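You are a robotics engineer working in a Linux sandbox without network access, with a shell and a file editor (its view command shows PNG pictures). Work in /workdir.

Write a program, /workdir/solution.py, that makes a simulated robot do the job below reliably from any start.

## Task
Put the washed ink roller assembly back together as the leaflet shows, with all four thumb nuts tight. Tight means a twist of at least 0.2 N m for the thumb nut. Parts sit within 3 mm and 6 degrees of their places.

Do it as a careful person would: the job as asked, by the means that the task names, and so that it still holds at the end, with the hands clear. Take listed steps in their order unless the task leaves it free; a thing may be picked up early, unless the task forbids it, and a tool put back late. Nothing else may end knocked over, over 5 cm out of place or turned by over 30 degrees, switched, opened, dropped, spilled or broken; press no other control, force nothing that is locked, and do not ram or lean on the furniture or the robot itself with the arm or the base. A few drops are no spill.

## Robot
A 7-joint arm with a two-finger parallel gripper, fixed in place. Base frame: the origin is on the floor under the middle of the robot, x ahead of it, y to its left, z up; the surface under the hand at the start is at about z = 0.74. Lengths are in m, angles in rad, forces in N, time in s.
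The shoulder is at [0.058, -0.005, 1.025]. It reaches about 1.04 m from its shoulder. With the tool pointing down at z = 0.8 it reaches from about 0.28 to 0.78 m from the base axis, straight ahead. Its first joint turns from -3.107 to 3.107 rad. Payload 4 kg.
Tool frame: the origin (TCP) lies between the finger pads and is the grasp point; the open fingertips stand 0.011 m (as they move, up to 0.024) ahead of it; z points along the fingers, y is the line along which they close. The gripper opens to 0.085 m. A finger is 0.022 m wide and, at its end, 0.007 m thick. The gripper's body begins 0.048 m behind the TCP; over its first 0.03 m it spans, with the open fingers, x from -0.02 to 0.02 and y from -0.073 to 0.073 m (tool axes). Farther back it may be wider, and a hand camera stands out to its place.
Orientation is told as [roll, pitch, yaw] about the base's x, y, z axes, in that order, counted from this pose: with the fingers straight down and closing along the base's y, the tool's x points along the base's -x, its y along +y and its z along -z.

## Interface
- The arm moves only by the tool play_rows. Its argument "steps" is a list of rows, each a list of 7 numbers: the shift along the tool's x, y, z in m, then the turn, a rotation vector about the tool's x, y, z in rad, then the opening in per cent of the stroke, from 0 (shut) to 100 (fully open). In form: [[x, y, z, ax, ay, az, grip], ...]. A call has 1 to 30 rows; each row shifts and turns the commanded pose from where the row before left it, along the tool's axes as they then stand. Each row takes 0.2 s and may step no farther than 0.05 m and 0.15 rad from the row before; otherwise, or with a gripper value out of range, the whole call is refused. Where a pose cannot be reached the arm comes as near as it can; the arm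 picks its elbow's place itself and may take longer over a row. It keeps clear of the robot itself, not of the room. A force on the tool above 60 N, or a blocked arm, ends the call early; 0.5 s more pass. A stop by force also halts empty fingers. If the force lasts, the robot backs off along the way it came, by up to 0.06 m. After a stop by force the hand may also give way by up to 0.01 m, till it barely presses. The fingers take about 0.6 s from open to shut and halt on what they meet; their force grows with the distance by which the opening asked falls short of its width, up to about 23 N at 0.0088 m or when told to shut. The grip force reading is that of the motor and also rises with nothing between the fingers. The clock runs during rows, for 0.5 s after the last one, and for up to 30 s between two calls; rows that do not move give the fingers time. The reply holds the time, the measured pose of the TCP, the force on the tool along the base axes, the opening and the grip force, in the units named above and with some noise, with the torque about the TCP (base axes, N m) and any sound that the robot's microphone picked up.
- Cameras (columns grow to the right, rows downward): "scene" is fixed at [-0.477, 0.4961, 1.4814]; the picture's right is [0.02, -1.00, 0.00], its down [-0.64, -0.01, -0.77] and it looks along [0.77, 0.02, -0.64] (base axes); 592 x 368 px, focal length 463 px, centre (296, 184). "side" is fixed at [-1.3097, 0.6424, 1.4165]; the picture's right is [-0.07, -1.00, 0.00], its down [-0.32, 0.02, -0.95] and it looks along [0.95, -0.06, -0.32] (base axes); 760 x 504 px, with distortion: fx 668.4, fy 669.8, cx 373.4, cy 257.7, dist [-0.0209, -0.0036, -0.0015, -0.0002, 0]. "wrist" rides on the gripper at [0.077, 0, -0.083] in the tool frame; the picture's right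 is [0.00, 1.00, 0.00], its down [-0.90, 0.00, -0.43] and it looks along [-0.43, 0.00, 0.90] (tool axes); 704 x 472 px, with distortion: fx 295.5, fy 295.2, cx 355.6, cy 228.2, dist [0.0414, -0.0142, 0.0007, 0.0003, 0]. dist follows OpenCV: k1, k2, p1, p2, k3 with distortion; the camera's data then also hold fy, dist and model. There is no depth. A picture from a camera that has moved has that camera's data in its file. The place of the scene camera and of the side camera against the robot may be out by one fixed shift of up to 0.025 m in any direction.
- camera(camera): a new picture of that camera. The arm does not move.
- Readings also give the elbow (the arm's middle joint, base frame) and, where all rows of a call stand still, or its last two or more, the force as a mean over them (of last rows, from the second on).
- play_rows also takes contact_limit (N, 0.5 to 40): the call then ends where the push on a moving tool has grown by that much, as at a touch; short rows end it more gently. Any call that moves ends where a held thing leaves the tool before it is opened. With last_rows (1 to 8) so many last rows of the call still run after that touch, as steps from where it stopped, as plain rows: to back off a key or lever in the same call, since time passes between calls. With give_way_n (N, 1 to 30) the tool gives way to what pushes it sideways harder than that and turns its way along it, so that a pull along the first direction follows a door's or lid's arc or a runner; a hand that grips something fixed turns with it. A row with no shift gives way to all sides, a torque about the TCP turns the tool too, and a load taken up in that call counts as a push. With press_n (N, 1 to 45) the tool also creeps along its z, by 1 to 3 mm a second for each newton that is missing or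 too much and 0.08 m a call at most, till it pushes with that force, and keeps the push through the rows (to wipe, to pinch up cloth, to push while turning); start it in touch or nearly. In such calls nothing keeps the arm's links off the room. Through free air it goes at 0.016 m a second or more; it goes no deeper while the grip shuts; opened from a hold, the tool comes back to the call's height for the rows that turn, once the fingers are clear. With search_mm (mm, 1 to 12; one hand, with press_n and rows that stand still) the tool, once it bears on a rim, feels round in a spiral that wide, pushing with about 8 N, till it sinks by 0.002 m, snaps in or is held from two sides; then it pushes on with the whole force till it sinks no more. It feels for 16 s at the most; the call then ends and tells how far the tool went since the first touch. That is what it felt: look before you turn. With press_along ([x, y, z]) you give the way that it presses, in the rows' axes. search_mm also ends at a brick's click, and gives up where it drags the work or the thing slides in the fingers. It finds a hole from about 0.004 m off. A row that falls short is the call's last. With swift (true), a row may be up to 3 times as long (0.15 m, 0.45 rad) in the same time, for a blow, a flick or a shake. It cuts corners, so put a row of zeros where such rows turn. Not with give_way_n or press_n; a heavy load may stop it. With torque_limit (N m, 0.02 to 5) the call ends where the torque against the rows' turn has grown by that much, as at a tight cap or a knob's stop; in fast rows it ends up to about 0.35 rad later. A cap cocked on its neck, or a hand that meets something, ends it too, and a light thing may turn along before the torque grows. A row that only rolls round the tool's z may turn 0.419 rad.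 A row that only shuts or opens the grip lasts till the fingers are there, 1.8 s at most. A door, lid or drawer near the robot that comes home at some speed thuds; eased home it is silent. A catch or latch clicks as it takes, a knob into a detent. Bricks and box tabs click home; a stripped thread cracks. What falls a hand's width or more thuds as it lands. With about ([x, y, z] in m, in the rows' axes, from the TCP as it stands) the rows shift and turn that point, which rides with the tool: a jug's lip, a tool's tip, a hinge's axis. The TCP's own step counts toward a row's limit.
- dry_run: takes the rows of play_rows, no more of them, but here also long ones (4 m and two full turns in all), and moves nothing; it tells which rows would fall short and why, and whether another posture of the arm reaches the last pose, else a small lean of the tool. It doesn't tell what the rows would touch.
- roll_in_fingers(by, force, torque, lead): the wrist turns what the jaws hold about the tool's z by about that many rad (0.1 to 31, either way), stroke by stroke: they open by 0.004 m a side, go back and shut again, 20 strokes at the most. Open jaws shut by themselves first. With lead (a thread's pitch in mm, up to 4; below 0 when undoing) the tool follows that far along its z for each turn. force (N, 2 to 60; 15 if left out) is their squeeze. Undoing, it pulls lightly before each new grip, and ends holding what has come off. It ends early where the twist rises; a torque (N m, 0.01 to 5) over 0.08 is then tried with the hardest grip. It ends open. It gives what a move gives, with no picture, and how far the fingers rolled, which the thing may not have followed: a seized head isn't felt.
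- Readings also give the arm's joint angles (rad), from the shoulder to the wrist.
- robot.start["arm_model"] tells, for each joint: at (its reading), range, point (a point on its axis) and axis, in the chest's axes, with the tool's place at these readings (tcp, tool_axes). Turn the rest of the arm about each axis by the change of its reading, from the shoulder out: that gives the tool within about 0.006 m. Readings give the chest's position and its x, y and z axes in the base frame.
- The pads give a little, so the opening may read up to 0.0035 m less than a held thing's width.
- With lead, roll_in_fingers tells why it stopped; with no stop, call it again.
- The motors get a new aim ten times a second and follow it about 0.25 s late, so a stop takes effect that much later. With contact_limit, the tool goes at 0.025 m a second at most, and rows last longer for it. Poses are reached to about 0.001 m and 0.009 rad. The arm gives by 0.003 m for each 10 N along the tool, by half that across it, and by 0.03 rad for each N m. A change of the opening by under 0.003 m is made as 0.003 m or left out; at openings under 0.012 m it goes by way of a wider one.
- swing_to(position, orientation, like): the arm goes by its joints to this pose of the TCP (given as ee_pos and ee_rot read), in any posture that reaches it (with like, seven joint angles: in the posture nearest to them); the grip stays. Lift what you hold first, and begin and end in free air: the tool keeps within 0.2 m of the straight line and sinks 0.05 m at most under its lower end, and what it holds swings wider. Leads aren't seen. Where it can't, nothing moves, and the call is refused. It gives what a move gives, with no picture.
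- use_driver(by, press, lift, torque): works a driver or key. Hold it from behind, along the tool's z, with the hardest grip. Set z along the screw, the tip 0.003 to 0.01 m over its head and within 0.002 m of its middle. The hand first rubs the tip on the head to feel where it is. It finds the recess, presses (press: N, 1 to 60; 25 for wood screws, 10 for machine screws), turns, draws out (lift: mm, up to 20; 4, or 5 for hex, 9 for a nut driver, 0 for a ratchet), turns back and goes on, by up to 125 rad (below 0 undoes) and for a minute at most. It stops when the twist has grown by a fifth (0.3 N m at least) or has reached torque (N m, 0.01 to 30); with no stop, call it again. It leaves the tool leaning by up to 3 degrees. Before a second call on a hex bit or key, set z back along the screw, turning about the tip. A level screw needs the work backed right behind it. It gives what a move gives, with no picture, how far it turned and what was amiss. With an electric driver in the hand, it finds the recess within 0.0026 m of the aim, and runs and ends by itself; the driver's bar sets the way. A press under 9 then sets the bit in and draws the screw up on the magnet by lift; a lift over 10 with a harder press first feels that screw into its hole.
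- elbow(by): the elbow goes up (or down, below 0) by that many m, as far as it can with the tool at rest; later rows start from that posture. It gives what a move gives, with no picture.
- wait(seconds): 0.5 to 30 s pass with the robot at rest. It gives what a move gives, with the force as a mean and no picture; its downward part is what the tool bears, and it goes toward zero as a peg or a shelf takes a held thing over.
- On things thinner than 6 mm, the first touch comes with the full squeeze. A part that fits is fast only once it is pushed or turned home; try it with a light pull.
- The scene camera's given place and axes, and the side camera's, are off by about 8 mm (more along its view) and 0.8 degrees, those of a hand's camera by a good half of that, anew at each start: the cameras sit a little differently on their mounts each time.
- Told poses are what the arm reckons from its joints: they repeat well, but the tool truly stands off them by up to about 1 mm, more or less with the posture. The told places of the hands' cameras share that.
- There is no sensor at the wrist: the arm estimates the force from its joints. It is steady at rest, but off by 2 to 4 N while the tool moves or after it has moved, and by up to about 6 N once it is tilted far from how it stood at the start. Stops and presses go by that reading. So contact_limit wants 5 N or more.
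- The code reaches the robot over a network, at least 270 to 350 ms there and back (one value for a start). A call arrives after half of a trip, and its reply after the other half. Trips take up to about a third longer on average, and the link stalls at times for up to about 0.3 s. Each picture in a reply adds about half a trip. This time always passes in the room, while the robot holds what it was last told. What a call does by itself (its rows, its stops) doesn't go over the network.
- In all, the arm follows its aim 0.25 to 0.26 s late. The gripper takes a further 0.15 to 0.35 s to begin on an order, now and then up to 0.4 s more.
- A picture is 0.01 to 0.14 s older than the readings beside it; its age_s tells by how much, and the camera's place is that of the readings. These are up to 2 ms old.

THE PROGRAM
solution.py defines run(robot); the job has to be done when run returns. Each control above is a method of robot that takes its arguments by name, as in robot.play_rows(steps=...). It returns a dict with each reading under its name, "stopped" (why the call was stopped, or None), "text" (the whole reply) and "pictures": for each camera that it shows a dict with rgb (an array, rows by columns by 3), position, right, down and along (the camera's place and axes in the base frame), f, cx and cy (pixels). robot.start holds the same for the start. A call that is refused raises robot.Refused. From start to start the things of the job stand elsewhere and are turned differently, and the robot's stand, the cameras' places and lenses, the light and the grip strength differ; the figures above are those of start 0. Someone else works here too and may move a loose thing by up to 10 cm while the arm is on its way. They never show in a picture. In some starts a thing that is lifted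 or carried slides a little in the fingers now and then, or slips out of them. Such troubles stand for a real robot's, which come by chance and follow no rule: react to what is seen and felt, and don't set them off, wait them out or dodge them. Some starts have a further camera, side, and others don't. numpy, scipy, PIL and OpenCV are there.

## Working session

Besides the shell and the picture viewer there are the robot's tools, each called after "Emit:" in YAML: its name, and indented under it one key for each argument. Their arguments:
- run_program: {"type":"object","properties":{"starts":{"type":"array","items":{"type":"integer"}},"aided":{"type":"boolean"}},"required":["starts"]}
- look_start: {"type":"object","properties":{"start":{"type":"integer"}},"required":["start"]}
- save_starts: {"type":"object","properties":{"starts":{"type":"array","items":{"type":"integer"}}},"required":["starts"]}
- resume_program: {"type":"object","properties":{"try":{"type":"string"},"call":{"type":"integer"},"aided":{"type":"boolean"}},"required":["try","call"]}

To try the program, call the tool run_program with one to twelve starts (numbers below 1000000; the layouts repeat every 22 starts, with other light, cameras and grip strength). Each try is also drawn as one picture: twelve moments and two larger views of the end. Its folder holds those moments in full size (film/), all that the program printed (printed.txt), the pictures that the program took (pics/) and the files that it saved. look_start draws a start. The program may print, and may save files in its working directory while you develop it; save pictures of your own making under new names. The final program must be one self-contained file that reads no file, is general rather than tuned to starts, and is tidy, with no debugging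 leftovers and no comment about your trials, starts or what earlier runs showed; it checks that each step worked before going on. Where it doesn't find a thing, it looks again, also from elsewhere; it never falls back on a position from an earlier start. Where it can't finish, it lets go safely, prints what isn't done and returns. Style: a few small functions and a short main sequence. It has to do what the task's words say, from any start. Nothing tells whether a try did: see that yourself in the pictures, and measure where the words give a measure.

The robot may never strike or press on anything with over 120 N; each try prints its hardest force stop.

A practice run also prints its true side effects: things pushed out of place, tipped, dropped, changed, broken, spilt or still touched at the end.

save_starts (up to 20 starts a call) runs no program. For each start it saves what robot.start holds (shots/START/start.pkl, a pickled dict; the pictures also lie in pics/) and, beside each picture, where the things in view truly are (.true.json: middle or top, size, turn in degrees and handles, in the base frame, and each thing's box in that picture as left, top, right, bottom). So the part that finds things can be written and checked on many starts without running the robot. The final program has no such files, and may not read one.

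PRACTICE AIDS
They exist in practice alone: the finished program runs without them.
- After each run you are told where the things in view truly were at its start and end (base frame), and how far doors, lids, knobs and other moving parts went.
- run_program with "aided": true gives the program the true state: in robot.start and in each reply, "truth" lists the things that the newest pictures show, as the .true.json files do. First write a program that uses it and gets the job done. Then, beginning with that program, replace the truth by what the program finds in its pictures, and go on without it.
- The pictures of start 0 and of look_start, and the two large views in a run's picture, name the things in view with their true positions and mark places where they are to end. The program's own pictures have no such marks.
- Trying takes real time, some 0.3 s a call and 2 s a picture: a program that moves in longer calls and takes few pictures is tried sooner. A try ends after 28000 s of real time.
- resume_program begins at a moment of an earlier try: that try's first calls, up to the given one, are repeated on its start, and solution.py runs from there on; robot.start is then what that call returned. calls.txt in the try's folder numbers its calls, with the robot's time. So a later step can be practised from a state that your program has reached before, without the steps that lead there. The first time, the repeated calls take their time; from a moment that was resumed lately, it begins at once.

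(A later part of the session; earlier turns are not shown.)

```bash
cd /workdir; ls; wc -l src/*; cat src/a_geometry.py src/b_kinds.py
```

```text
dev
devlib.py
lib0.py
m1.py
m2.py
m3.py
meas.py
mk.py
mkres.py
montage.py
pics
runs
shots
solution.py
src
src_v1
src_v2
src_v3
src_v4
start0
t1.py
t10.py
t11.py
t12.py
t13.py
t14.py
t15.py
t16.py
t17.py
t18.py
t19.py
t2.py
t20.py
t21.py
t22.py
t23.py
t24.py
t25.py
t26.py
t27.py
t3.py
t4.py
t5.py
t6.py
t7.py
t8.py
t9.py
tmp
tools.py
tr.sh
truth.py
  276 src/a_geometry.py
  107 src/b_kinds.py
  254 src/c_vision.py
  157 src/d_motion.py
  326 src/e_bench.py
  152 src/f_plan.py
  205 src/g_job.py
 1477 total
"""Reassemble the ink roller unit in the order of its leaflet.

Edge models of the parts are matched to the hand camera's pictures. Every part is looked at before
it is gripped, measured again in the fingers over the frame, felt into its seat and then checked.
"""
from contextlib import suppress
from dataclasses import dataclass
from functools import cached_property, lru_cache
from itertools import groupby, product
from typing import NamedTuple

import cv2
import numpy as np
from scipy.spatial import ConvexHull
from scipy.spatial.transform import Rotation

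MM = 0.001
DEG = np.pi / 180
TABLE_Z = 0.74                           # first guess; measured with the frame
SHOULDER = np.array([0.06, 0.0, 1.025])
UPPER_ARM, FOREARM, WRIST_TO_TCP = 0.421, 0.314, 0.31
LONGEST_REACH = 0.724                    # from the shoulder to the wrist
FINGERS_DOWN = np.diag([-1.0, 1.0, -1.0])
CAMERA_PLACE, CAMERA_AXIS = np.array([0.077, 0, -0.083]), np.array([-0.43, 0, 0.9])
UP = np.array([0.0, 0.0, 1.0])
STROKE = 0.085                           # the gripper's widest opening
PAD = 0.011                              # half a finger's width
PLAY = 0.010                             # how much wider than a thing the fingers open
DEEP = 30                                # how far below a toppled thing's top the fingertips may go, mm
HOVER = 0.065                            # how far the hand stands back to look at a thing
CLEAR = 0.112                            # height over the table that clears the frame wherever it stands
PITCHES = (0, -10, 10, -20, 20, -32, 32, -45, 45, -56, 56)      # leans of the hand to try, degrees
SLANTS = 12                              # how many directions of edges a search tells apart
RUNG, RUNGS = 6, 16                      # the step of a search in height, mm, and how many it takes
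SURE = 0.4                               # a match that counts as found
LIKELY = 0.3                             # a match that will do where a thing is expected
TIGHT = 0.2                              # the twist that each nut has to take, N m

inv = np.linalg.inv


class Trouble(Exception):
    """A step that cannot be finished."""


# ---------------------------------------------------------------- poses

def pose(xyz=(0, 0, 0), turn=(0, 0, 0)):
    """A 4 x 4 pose from a position and a rotation vector or matrix."""
    out = np.eye(4)
    out[:3, 3] = xyz
    out[:3, :3] = turn if np.ndim(turn) == 2 else Rotation.from_rotvec(turn).as_matrix()
    return out


def spin(axis, angle):
    return pose(turn=np.eye(3)[axis] * angle)


def raised(place, height):
    return pose((0, 0, height)) @ place


def backed(tool, distance):
    return tool @ pose((0, 0, -distance))


def apply(place, points):
    return points @ place[:3, :3].T + place[:3, 3]


def rotvec(place):
    return Rotation.from_matrix(place[:3, :3]).as_rotvec()


def unit(vectors):
    return vectors / (np.linalg.norm(vectors, axis=-1, keepdims=True) + 1e-12)


def apart(a, b):
    return np.linalg.norm(a[:3, 3] - b[:3, 3])


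def angle_between(a, b):
    return np.arccos(np.clip(unit(a) @ unit(b), -1, 1))


def tilt_of(place):
    return angle_between(place[:3, 2], UP)


def upright_axis(place):
    """Which of a pose's axes stands most nearly up or down, as a mask."""
    return np.arange(3) == np.abs(place[2, :3]).argmax()


def squared(place):
    """A pose turned the short way until that axis stands straight."""
    axis = place[:3, :3] @ (upright_axis(place) * np.sign(place[2, :3]))
    return pose(place[:3, 3], unit(np.cross(axis, UP)) * angle_between(axis, UP)) @ pose(turn=place[:3, :3])


# ---------------------------------------------------------------- shapes (sizes in mm)

def prism(outline, low, high, axis=2):
    """A convex outline drawn out along an axis: its planes, and its edges with their two normals."""
    flat = np.array(outline, float) * MM
    if np.linalg.det([flat[1] - flat[0], flat[2] - flat[1]]) < 0:
        flat = flat[::-1]
    low, high = sorted((low * MM, high * MM))
    bottom, top = (np.roll(np.c_[flat, np.full(len(flat), z)], axis + 1, 1) for z in (low, high))
    up = np.eye(3)[axis]
    sides = unit(np.cross(np.roll(top, -1, 0) - top, up))
    planes = np.r_[np.c_[sides, (sides * top).sum(1)], [[*up, high], [*-up, -low]]]
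    edges = []
    for i, side in enumerate(sides):
        j = (i + 1) % len(sides)
        edges += [(top[i], top[j], side, up), (bottom[i], bottom[j], side, -up),
                  (bottom[j], top[j], side, sides[j])]
    return planes, edges


def box(x0, x1, y0, y1, z0, z1):
    return prism([(x0, y0), (x1, y0), (x1, y1), (x0, y1)], z0, z1)


def circle(radius, x=0, y=0, corners=24):
    angles = np.arange(corners) * 2 * np.pi / corners
    return np.c_[x + radius * np.cos(angles), y + radius * np.sin(angles)]


def rounded(half_x, half_y, radius):
    arcs = [(np.sign(np.cos(a)), np.sign(np.sin(a)), a) for a in (np.arange(16) + 0.5) * np.pi / 8]
    return [(i * (half_x - radius) + radius * np.cos(a) / 0.98, j * (half_y - radius) + radius * np.sin(a) / 0.98)
            for i, j, a in arcs]


def marking(outline, height):
    """The edges of an outline that lies in an upward face, such as the rim of a hole."""
    return [(a, b, -side, up) for a, b, side, up in prism(outline, 0, height)[1][::3]]


def hole(radius, x, height):
    """The two rims of a hole that goes right through."""
    top = marking(circle(radius, x, 0, 12), height)
    return top + [(a * (1, 1, 0), b * (1, 1, 0), side, -up) for a, b, side, up in top]


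class Shape:
    """A union of prisms, with points every `step` mm along the edges that show on it."""

    def __init__(self, prisms, step, marks=()):
        self.planes = np.vstack([planes for planes, _ in prisms])
        self.first = np.cumsum([0] + [len(planes) for planes, _ in prisms[:-1]])
        rows = self._sample([edge for _, edges in prisms for edge in edges], step)
        filled = sum(self.distance(rows[:, 0] + 0.05 * MM * (i * rows[:, 2] + j * rows[:, 3])) < 0
                     for i, j in ((1, 1), (1, -1), (-1, 1)))
        rows = rows[filled % 2 == 0]
        if marks:
            rows = np.r_[rows, self._sample(marks, step)]
        self.points, self.tangents, self.face_a, self.face_b = rows.transpose(1, 0, 2)
        self.smooth = (self.face_a * self.face_b).sum(1) > 0.8
        self.size = np.linalg.norm(self.points, axis=1).max()
        spread = self.points[:, :2] / np.abs(self.points[:, :2]).max(0)
        self.side = np.c_[spread, -spread].argmax(1)

    @staticmethod
    def _sample(edges, step):
        rows = []
        for a, b, face_a, face_b in edges:
            count = max(1, round(np.linalg.norm(b - a) / (step * MM)))
            rows += [(a + (b - a) * (k + 0.5) / count, unit(b - a), face_a, face_b) for k in range(count)]
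        return np.array(rows)

    @property
    def middle(self):
        return (self.points.min(0) + self.points.max(0)) / 2

    def distance(self, points):
        """How far points lie outside (never overrated); below 0 inside."""
        outside = points @ self.planes[:, :3].T - self.planes[:, 3]
        return np.maximum.reduceat(outside, self.first, axis=1).min(1)

    def hides(self, points, eye, grown):
        """Which of the points this shape, grown by a margin, hides from the eye."""
        slope = (eye - points) @ self.planes[:, :3].T + 1e-12
        crossing = (self.planes[:, 3] + grown - points @ self.planes[:, :3].T) / slope
        enter = np.maximum.reduceat(np.where(slope < 0, crossing, 0), self.first, axis=1)
        leave = np.minimum.reduceat(np.where(slope > 0, crossing, 1), self.first, axis=1)
        return (np.maximum(enter, 0) < leave).any(1)

    def shows(self, eye):
        """Which of its edge points show to the eye."""
        sight = eye - self.points
        outline = (sight * self.face_a).sum(1) * (sight * self.face_b).sum(1) < 0
        seen = outline | ~self.smooth
        seen[seen] = ~self.hides(self.points[seen], eye, -0.15 * MM)
        return seen


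SIDES = (-1, 1)
CORNERS = list(product(SIDES, SIDES))
PLATE_TOP, SLOT_FLOOR, WALL_TOP, BAR_TOP, STUD_TOP = 14, 41, 77, 87, 98.5
WALL_X, SLOT_Y, STUD_Y = 72, 29, 56
NOTCHES_Y, NOTCH_Z = (-75, 0, 75), 29       # where the rollers' axes lie in the rack


def frame_shape():
    parts = [box(-99.6, 99.6, -74.6, 74.6, 0, PLATE_TOP)]
    for i in SIDES:
        parts += [box(66 * i, 78 * i, -68, 68, PLATE_TOP, SLOT_FLOOR),
                  box(-29, 29, 29.6 * i, 33.3 * i, PLATE_TOP, 19), box(51.3 * i, 55 * i, -18, 18, PLATE_TOP, 19)]
    for i, j in CORNERS:
        parts += [box(66 * i, 78 * i, 10.5 * j, 18.5 * j, SLOT_FLOOR, WALL_TOP),
                  box(66 * i, 78 * i, 39.5 * j, 68 * j, SLOT_FLOOR, WALL_TOP),
                  prism(circle(3, WALL_X * i, STUD_Y * j, 12), WALL_TOP, STUD_TOP)]
    return Shape(parts, 4)


def bearing_shape(floor):
    parts = [box(-9.5, 9.5, -5.5, 5.5, 0, floor)] + [box(-9.5, 9.5, 5.5 * j, 10 * j, 0, 36) for j in SIDES]
    return Shape(parts + [box(6.5 * i, 9.5 * i, 10 * j, 13 * j, 0, 36) for i, j in CORNERS], 2)


def roller_shape(radius):
    return Shape([prism(circle(radius), -59.7, 59.7, axis=0), prism(circle(5, corners=16), -87.7, 87.7, axis=0)], 4)


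def pan_bulk():
    walls = [box(48.5 * i, 50 * i, -28, 28, 0, 16) for i in SIDES] + [box(-50, 50, 26.5 * j, 28 * j, 0, 16) for j in SIDES]
    return Shape([box(-50, 50, -28, 28, 0, 1.5)] + walls, 6)


def bar_shape():
    return Shape([box(-68, 68, -9, 9, 0, 10)], 3, [edge for i in SIDES for edge in hole(4, STUD_Y * i, 10)])


def nut_shape():
    return Shape([prism(circle(13.5), 5, 14), prism(circle(8, corners=16), 0, 5)], 3, hole(3.3, 0, 14))


def rack_shape():
    return Shape([box(-84, 84, -110, 110, 0, 6)] + [box(67 * i, 77 * i, -110, 110, 6, 31) for i in SIDES], 5)


def leaflet_shape():
    """A sheet that leans back by 30 degrees on its stand, with its printed rules and, counting thrice, its dark panel."""
    up, across, face = np.array([0.5, 0, 0.866]), np.array([0, 1.0, 0]), np.array([-0.866, 0, 0.5])
    level = [(s, -202, 202) for s in (11.5, 100, 188, 276)] + [(s, -147, -55) for s in (14, 83)] * 3
    rising = [(y, 11.5, 276) for y in (-202, 0, 202)] + [(y, 14, 83) for y in (-147, -55)] * 3
    rules = [((s * up + a * across) * MM, (s * up + b * across) * MM, up, face) for s, a, b in level]
    rules += [((a * up + y * across) * MM, (b * up + y * across) * MM, across, face) for y, a, b in rising]
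    return Shape([prism([(2.6, 1.5), (261.5, 151), (260.5, 153), (1.6, 3.5)], -210, 210, axis=1)], 8, rules)


def tip_ahead(opening):
    """How far the fingertips stand ahead of the TCP; they swing forward as they shut."""
    return np.sqrt(0.0575 ** 2 - (opening / 2 - 0.0057) ** 2) - 0.033


@lru_cache(maxsize=None)
def hand_shape(opening_mm, whole=False):
    """The fingers in the tool frame; if whole, also the wrist, the camera and the box behind it."""
    half, tip = opening_mm / 2, tip_ahead(opening_mm * MM) / MM
    swing = np.arccos((half - 5.7) / 57.5) - 0.99
    y, z = 30.6 + 31.7 * np.cos(swing), -83.5 + 31.7 * np.sin(swing)     # the outer knuckle
    pad = [(half, tip), (half + 7.5, tip), (half + 15, tip - 38), (half, tip - 38)]
    outer = [(half, tip - 37), (half + 30, tip - 44), (y + 9, z + 4), (y + 6, z - 8), (30, -95), (0, -95)]
    inner = [(half, tip - 41), (half + 13, tip - 38), (half + 17, tip - 47), (24, -84), (4, -80)]
    parts = [box(-36, 36, -36, 36, -110, -64)]
    for j, (outline, side) in product(SIDES, ((pad, 11), (outer, 14), (inner, 20))):
        parts.append(prism(np.array(outline)[ConvexHull(outline).vertices] * (j, 1), -side, side, axis=0))
    if whole:
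        parts += [prism(circle(48, corners=10), -360, -95), box(40, 112, -26, 26, -140, -70),
                  box(-78, -30, -32, 32, -150, -85)]
    return Shape(parts, 7)


# ---------------------------------------------------------------- the things of the job

@dataclass(eq=False)
class Kind:
    name: str
    shape: Shape                # what it looks like
    bulk: Shape                 # what the hand keeps clear of
    colour: str
    cell: float                 # grid of the search over the table, mm
    count: int = 1
    levels: tuple = ()          # heights of the edges that this search uses, if there are several, mm
    turns: tuple = ()           # the turns about x and y of its other lies, degrees
    rolls: tuple = (0,)         # the turns about x and about y to try where it may lean on something
    tilts: tuple = range(-45, 46, 11)
    across: int = 1             # its axis along which the fingers close to fit it
    depth: float = 0            # how far below its top the fingertips go, mm
    pitch: float = 22           # how far the hand may lean while it fits it, degrees
    entry: float = 0            # height over its seat at which it can first meet something, mm
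    drop: float = 0             # height over its seat from which it slides home by itself, mm

    def resting(self, roll, tilt):
        """Its pose on a level surface after these turns."""
        turn = spin(1, tilt * DEG) @ spin(0, roll * DEG)
        return pose(np.r_[-apply(turn, self.bulk.middle)[:2], -apply(turn, self.bulk.points)[:, 2].min()]) @ turn

    @cached_property
    def lies(self):
        """The poses in which it can be put on the table, the most upright first; from a slant it falls upright."""
        return [self.resting(*turn) for turn in ((0, 0), *self.turns)]

    @cached_property
    def leanings(self):
        """The poses in which it can have come to rest on other things."""
        return [self.resting(*turn) for turn in sorted({(0, 0), *self.turns, *product(self.rolls, self.tilts)})]


@dataclass(eq=False)
class Thing:
    kind: Kind
    pose: np.ndarray
    seat: np.ndarray = None     # its place in the frame, once it is there


def width_of(kind, hold):
    """How wide a thing is between the fingers, given its pose in the tool frame."""
    return np.ptp(apply(hold, kind.bulk.points)[:, 1])


def block(half_x, half_y, low, high):
    return Shape([box(-half_x, half_x, -half_y, half_y, low, high)], 6)


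END_OVER_END = ((0, 90), (0, -90), (0, 180))


def bearing_kind(name, floor, colour, count):
    return Kind(name, bearing_shape(floor), block(9.5, 13, 0, 36), colour, 1.5, count,
                turns=((90, 0), (-90, 0), *END_OVER_END), rolls=range(0, 360, 30), tilts=range(-60, 61, 30),
                across=0, depth=20, entry=36, drop=10)


def roller_kind(name, radius, colour, count, entry, drop):
    shape = roller_shape(radius)
    return Kind(name, shape, shape, colour, 3, count, depth=radius + 7, entry=entry, drop=drop)


FRAME = Kind('roller frame', frame_shape(), frame_shape(), 'green', 4, levels=(PLATE_TOP, WALL_TOP))
LEAFLET = Kind('leaflet', leaflet_shape(), Shape([prism([(0, 0), (262, 151), (0, 190)], -210, 210, axis=1)], 12),
               'any', 6, levels=(6, 87, 163, 239, 261))
RACK = Kind('rack', rack_shape(), rack_shape(), 'warm', 4, levels=(6, 31))
PAN = Kind('drip pan', Shape([prism(rounded(50, 28, 6), 0, 16)], 4, marking(rounded(48.5, 26.5, 4.5), 16)),
           pan_bulk(), 'grey', 2.5, turns=END_OVER_END, rolls=range(0, 360, 20), depth=9, entry=5)
BRONZE = bearing_kind('bronze bearing', 6, 'warm', 4)
NYLON = bearing_kind('nylon bearing', 24, 'grey', 2)
RUBBER = roller_kind('rubber roller', 18, 'blue', 2, entry=30, drop=6)
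COPPER = roller_kind('copper roller', 15, 'warm', 1, entry=12, drop=10)
BAR = Kind('keeper bar', bar_shape(), block(68, 9, 0, 10), 'dark', 2.5, 2,
           turns=((50, 0), (-50, 0), (90, 0)), rolls=range(-60, 91, 30), depth=8, entry=21.5, drop=12)
NUT = Kind('thumb nut', nut_shape(), Shape([prism(circle(13, corners=12), 0, 14)], 6), 'warm', 1.5, 4,
           turns=((0, 30), (0, -30), *END_OVER_END), tilts=range(0, 360, 20), depth=10, pitch=33, entry=5.5)
KINDS = (FRAME, LEAFLET, RACK, RUBBER, COPPER, PAN, BAR, BRONZE, NYLON, NUT)
ROLLERS = (RUBBER, COPPER)

NUT_TRAVEL, THREAD_LEAD = 6, 1      # how far a nut runs down its stud, in all and in one turn, mm


def usual_lie(kind):
    return pose((0, 0, NOTCH_Z * MM)) if kind in ROLLERS else pose()


def round_from_above(kind, place):
    return kind is NUT and upright_axis(place)[2]


def seat_at(x, y, z, yaw=0):
    return pose(np.array([x, y, z]) * MM, (0, 0, yaw))


STEPS = ([(PAN, seat_at(0, 0, PLATE_TOP))]
         + [(BRONZE, seat_at(WALL_X * i, SLOT_Y * j, SLOT_FLOOR)) for i, j in CORNERS]
         + [(NYLON, seat_at(WALL_X * i, 0, SLOT_FLOOR)) for i in SIDES]
         + [(RUBBER, seat_at(0, SLOT_Y * j, 52)) for j in SIDES]
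         + [(COPPER, seat_at(0, 0, 70.2))]
         + [(BAR, seat_at(WALL_X * i, 0, WALL_TOP, np.pi / 2)) for i in SIDES]
         + [(NUT, seat_at(WALL_X * i, STUD_Y * j, BAR_TOP + NUT_TRAVEL)) for i, j in CORNERS])
```

```bash
cd /workdir; cat src/c_vision.py
```

```text
# ---------------------------------------------------------------- seeing

def told_pose(picture):
    u, _, vt = np.linalg.svd(np.array([picture['right'], picture['down'], picture['along']]).T)
    return pose(picture['position'], u @ vt)


class Mount:
    """How the hand camera sits on the tool, and how its told pose differs from the tool's readings."""

    def __init__(self, picture, tool):
        self.shift = pose(apply(tool, CAMERA_PLACE) - picture['position'])
        self.told = inv(tool) @ self.shift @ told_pose(picture)
        self.true = self.told.copy()

    def tool_at(self, picture):
        return self.shift @ told_pose(picture) @ inv(self.told)


class View:
    """A picture of the hand camera, with its pose and its edges."""

    def __init__(self, picture, mount, opening):
        self.mount, self.tool = mount, mount.tool_at(picture)
        self.focal = np.array([picture['f'], picture.get('fy', picture['f'])])
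        self.centre = np.array([picture['cx'], picture['cy']]) - 0.5
        self.lens = picture.get('dist', np.zeros(5))
        self.fingers = hand_shape(round(opening / MM))
        self.image = cv2.GaussianBlur(picture['rgb'].astype(np.float32), (0, 0), 0.7)
        pixels = self.image[::6, ::6].reshape(-1, 3)
        light = pixels.sum(1)
        self.white = np.median(pixels[light >= np.percentile(light, 70)], axis=0)
        dx, dy = (cv2.Sobel(self.image, -1, i, 1 - i, scale=1 / 8) for i in (1, 0))
        edges = np.dstack([(dx * dx).sum(2), (dy * dy).sum(2), (dx * dy).sum(2)])
        power = edges[..., 0] + edges[..., 1]
        self.grain = max(4.0, 4 * np.sqrt(np.median(power)))
        self.edges = edges / (power + self.grain ** 2)[..., None]

    @property
    def camera(self):
        return self.tool @ self.mount.true

    def project(self, points):
        seen = apply(inv(self.camera), points)
        x, y = np.clip(seen[..., :2] / np.maximum(seen[..., 2:], 1e-3), -2, 2).T
        k1, k2, p1, p2, k3 = self.lens
        r = x * x + y * y
        gain = 1 + r * (k1 + r * (k2 + r * k3))
        bent = np.array([x * gain + 2 * p1 * x * y + p2 * (r + 2 * x * x),
                         y * gain + 2 * p2 * x * y + p1 * (r + 2 * y * y)])
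        return bent.T * self.focal + self.centre

    def sees(self, points, others=()):
        """Which points lie in the picture with neither the fingers nor other things before them."""
        pixels = self.project(points)
        seen = ((pixels > 4) & (pixels < np.array(self.image.shape[1::-1]) - 5)).all(1)
        for shape, place in [(self.fingers, self.tool)] + [(t.kind.shape, t.pose) for t in others]:
            back = inv(place)
            seen[seen] = ~shape.hides(apply(back, points[seen]), apply(back, self.camera[:3, 3]), 0.5 * MM)
        return seen


def sample(image, pixels):
    pixels = pixels.astype(np.float32)
    return cv2.remap(image, pixels[..., 0], pixels[..., 1], cv2.INTER_LINEAR)


def visible_edges(view, shape, place, others):
    """The indices of a shape's edge points that a view shows."""
    shown = np.flatnonzero(shape.shows(apply(inv(place), view.camera[:3, 3])))
    return shown[view.sees(apply(place, shape.points[shown]), others)]


def edge_pixels(view, shape, place, index):
    """Edge points in the base frame, their pixels and the edges' normals in the picture."""
    points = apply(place, shape.points[index])
    pixels = view.project(points)
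    along = unit(view.project(points + 0.1 * MM * shape.tangents[index] @ place[:3, :3].T) - pixels)
    return points, pixels, along[:, ::-1] * (1, -1)


def nearest_edges(view, pixels, normals, reach):
    """For each pixel the offset of the likeliest edge along its normal, and that edge's strength."""
    steps = np.arange(-reach - 1, reach + 1.01, 0.25)
    lines = pixels[:, None] + steps[:, None] * normals[:, None]
    along = (normals[:, ::-1] * (1, -1))[:, None]
    profile = sum(sample(view.image, lines + k * along) for k in (-1, 0, 1)) / 3
    slope, steps = np.linalg.norm(profile[:, 6:] - profile[:, :-6], axis=2) / 1.5, steps[3:-3]
    peaks = np.where((slope[:, 1:-1] >= slope[:, :-2]) & (slope[:, 1:-1] > slope[:, 2:]), slope[:, 1:-1], 0)
    best = (np.sqrt(peaks) * np.exp(-1.4 * (steps[1:-1] / reach) ** 2)).argmax(1)
    power = peaks[np.arange(len(best)), best] ** 2
    return steps[best + 1], power / (power + view.grain ** 2)


def fit(shape, place, views, slack, others=(), reaches=(5, 3, 2, 1.5), mount_slack=None):
    """Move a shape until its edges meet those of the views.

    `slack` tells how far it may shift along and turn about its own axes. With `mount_slack` the
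    camera's seat on the hand is found along with it.
    """
    spread = np.r_[slack, np.zeros(6) if mount_slack is None else mount_slack] + 1e-7
    moved = np.zeros(12)
    for reach in reaches:
        rows, offsets, weights = [], [], []
        for view in views:
            index = visible_edges(view, shape, place, others)
            if len(index) < 8:
                continue
            points, pixels, normals = edge_pixels(view, shape, place, index)
            offset, strength = nearest_edges(view, pixels, normals, reach)
            pull = np.stack([((view.project(points + 0.1 * MM * axis) - pixels) * normals).sum(1)
                             for axis in np.eye(3)], axis=1) / (0.1 * MM)
            own, lens = pull @ place[:3, :3], -pull @ view.camera[:3, :3]
            rows.append(np.c_[own, np.cross(shape.points[index], own),
                              lens, np.cross(apply(inv(view.camera), points), lens)])
            offsets.append(offset)
            weights.append(strength)
        if not rows:
            break
        rows, offsets, weights = np.vstack(rows), np.concatenate(offsets), np.concatenate(weights)
        step = np.zeros(12)
        for scale in (1.0, 0.5, 0.3, 0.3):
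            weighted = rows.T * weights / (1 + ((offsets - rows @ step) / (scale * reach)) ** 2)
            step = np.linalg.solve(weighted @ rows + np.diag(spread ** -2.0), weighted @ offsets - moved / spread ** 2)
        moved += step
        place = place @ pose(step[:3], step[3:6])
        if mount_slack is not None:
            views[0].mount.true = views[0].mount.true @ pose(step[6:9], step[9:])
    return place


def has_colour(name, view, pixels):
    """Which of these colours in a view are those of the named material."""
    shares = pixels / view.white + 1e-3
    red, green, blue = np.moveaxis(shares / shares.sum(-1, keepdims=True), -1, 0)
    light = shares.mean(-1)
    plain = (np.abs(red - blue) < 0.09) & (np.abs(green - red) < 0.04)
    return {'any': light > 0, 'green': green - red > 0.04, 'blue': blue - red > 0.12, 'warm': red - blue > 0.1,
            'grey': plain & (light > 0.35), 'dark': (light < 0.65) & (np.ptp(shares, axis=-1) < 0.03 + 0.15 * light)}[name]


def edge_scores(view, shape, place, index):
    """How well each of these edge points meets an edge that runs the same way, from 0 to 1."""
    _, pixels, normals = edge_pixels(view, shape, place, index)
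    offset, _ = nearest_edges(view, pixels, normals, 2)
    xx, yy, xy = sample(view.edges, (pixels + offset[:, None] * normals)[None])[0].T
    nx, ny = normals.T
    return np.maximum((xx - yy) * (nx * nx - ny * ny) + 4 * xy * nx * ny, 0) * np.exp(-0.5 * offset ** 2)


def right_way_round(kind, place, views, others):
    """This pose or the one turned end for end, judged by the edges in which the two differ."""
    shape, centred = kind.shape, pose(kind.bulk.middle)
    flip = centred @ spin(0, np.pi) @ inv(centred)
    telling = np.linalg.norm(shape.points[:, None] - apply(flip, shape.points), axis=2).min(1) > 1.5 * MM

    def merit(way):
        seen = [(view, visible_edges(view, shape, way, others)) for view in views]
        scores = [edge_scores(view, shape, way, index)[telling[index]] for view, index in seen if len(index)]
        return np.concatenate([[SURE] * 4, *scores]).mean()

    return max(sorted((place, place @ flip), key=tilt_of), key=merit)


def match(kind, place, views, others=()):
    """How well a thing at this pose explains the views on each of its four sides, from 0 to 1."""
    shape, scores, sides, colours = kind.shape, [], [], []
    for view in views:
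        index = visible_edges(view, shape, place, others)
        if len(index) < 8:
            continue
        scores.append(edge_scores(view, shape, place, index))
        sides.append(shape.side[index])
        inner = shape.points[index] - 1.5 * MM * (shape.face_a[index] + shape.face_b[index])
        colours.append(has_colour(kind.colour, view, sample(view.image, view.project(apply(place, inner))[None])[0]))
    if not scores or np.concatenate(colours).mean() <= (0.55 if kind.colour in ('grey', 'dark') else 0.3):
        return 0.0
    sides = np.concatenate(sides)
    means = (np.bincount(sides, np.concatenate(scores), 4) + 0.7) / (np.bincount(sides, minlength=4) + 2)
    return float(np.prod(means) ** 0.25)


def edges_near(colour, view):
    """A view's edges, those far from a colour weakened."""
    near = cv2.dilate(cv2.erode(has_colour(colour, view, view.image).astype(np.float32), np.ones((3, 3))), np.ones((9, 9)))
    return view.edges * (0.25 + 0.75 * near[..., None])


def edge_map(views, edges, grid, height, others):
    """The views' edges as they would lie on a level plane, with one layer for each of the slants."""
    size, cell = len(grid), grid[0, 1, 0] - grid[0, 0, 0]
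    coarse = np.dstack([cv2.resize(grid, (size // 4, size // 4)), np.full((size // 4, size // 4), height)])
    total, weight = np.zeros((size, size, 2), np.float32), np.full((size, size), 0.3, np.float32)
    for view, shown in zip(views, edges):
        seen = view.sees(coarse.reshape(-1, 3), others).reshape(coarse.shape[:2]).astype(np.float32)
        seen *= np.minimum(1, (0.4 / np.linalg.norm(coarse - view.camera[:3, 3], axis=2)) ** 3)
        seen, pixels = (cv2.resize(a.astype(np.float32), (size, size)) for a in (seen, view.project(coarse)))
        (uy, vy), (ux, vx) = (g.transpose(2, 0, 1) for g in np.gradient(pixels, axis=(0, 1)))
        blur = 0.45 * cell * view.focal[0] / (view.camera[2, 3] - height + 0.03)
        xx, yy, xy = sample(cv2.GaussianBlur(shown, (0, 0), max(blur, 0.3)), pixels).transpose(2, 0, 1)
        a = xx * ux * ux + 2 * xy * ux * vx + yy * vx * vx
        b = xx * uy * uy + 2 * xy * uy * vy + yy * vy * vy
        c = xx * ux * uy + xy * (ux * vy + uy * vx) + yy * vx * vy
        total += np.dstack([b - a, -2 * c]) * (seen * (xx + yy) / (a + b + 1e-9))[..., None]
        weight += seen
    doubled = np.arange(SLANTS) * 2 * np.pi / SLANTS
    layers = (total * 50 / weight[..., None]) @ np.float32([np.cos(doubled), np.sin(doubled)])
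    return layers.round().astype(np.int16).transpose(2, 0, 1)


def template(kind, lie, exact):
    """A resting thing's edges from above: their places as complex numbers, their slants, and their heights in mm.

    Unless `exact`, only the edges near its chief levels are kept.
    """
    shape = kind.shape
    shown = shape.shows(apply(inv(lie), np.array([0.02, 0.03, 5.0]))) & (np.abs(shape.tangents @ lie[2, :3]) < 0.9)
    points, tangents = apply(lie, shape.points[shown]), shape.tangents[shown] @ lie[:3, :3].T
    heights = points[:, 2] / MM
    levels = np.arange(0, 200, RUNG) if exact else np.array(kind.levels or [np.percentile(heights, 60)])
    gaps = np.abs(heights[:, None] - levels)
    used = np.flatnonzero(gaps.min(1) < 6)[::2 if exact else 1]
    return points[used, :2] @ (1, 1j), np.angle(tangents[used, :2] @ (1, 1j)), levels[gaps.argmin(1)[used]]


def sweep(kind, lies, views, middle, half, others, count, rungs=1):
    """The likeliest poses of a thing within a square on the table, or so many rungs over it, the best first."""
    cell = kind.cell * MM * (1.5 if rungs > 1 and half > 0.05 else 1)
    rim = int(kind.shape.size / cell) + 2
    ticks = (np.arange(4 * int((half / cell + rim) / 2)) - rim) * cell - half
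    grid, inner = np.dstack(np.meshgrid(middle[0] + ticks, middle[1] + ticks)), len(ticks) - 2 * rim
    edges = [edges_near(kind.colour, view) for view in views]
    layer = lru_cache(None)(lambda level: edge_map(views, edges, grid, middle[2] + level * MM, others))
    ladder = lru_cache(None)(lambda level: np.stack([layer(level + RUNG * k) for k in range(rungs)], axis=1))
    found = []
    for lie in lies:
        spots, slants, levels = template(kind, lie, rungs > 1)
        turns = 1 if kind is NUT and abs(lie[2, 2]) > 0.99 else int(2 * np.abs(spots).max() / cell) + 4
        yaws = np.arctan2(middle[1], middle[0]) + (np.arange(turns) / turns - 0.5) * np.pi
        scores = np.zeros((turns, rungs, inner, inner), np.int16)
        for yaw, score in zip(yaws, scores):
            cells = np.round(spots * np.exp(1j * yaw) / cell) + rim * (1 + 1j)
            layers = np.round((slants + yaw) * SLANTS / np.pi) % SLANTS
            for x, y, slant, level in zip(*np.int64([cells.real, cells.imag, layers]).tolist(), levels):
                score += ladder(level)[slant, :, y:y + inner, x:x + inner]
        top = scores.max(axis=(0, 1))
        peaks = np.argwhere((top == cv2.dilate(top, np.ones((9, 9)))) & (top > 0.3 * top.max()))
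        for y, x in peaks[np.argsort(-top[tuple(peaks.T)])[:count // len(lies) + 2]]:
            turn, rung = divmod(scores[..., y, x].argmax(), rungs)
            place = pose((*grid[y + rim, x + rim], middle[2] + rung * RUNG * MM), (0, 0, yaws[turn])) @ lie
            found.append((top[y, x] / (len(spots) + 10), place))
    return [place for _, place in sorted(found, key=lambda pair: -pair[0])[:count]]
```

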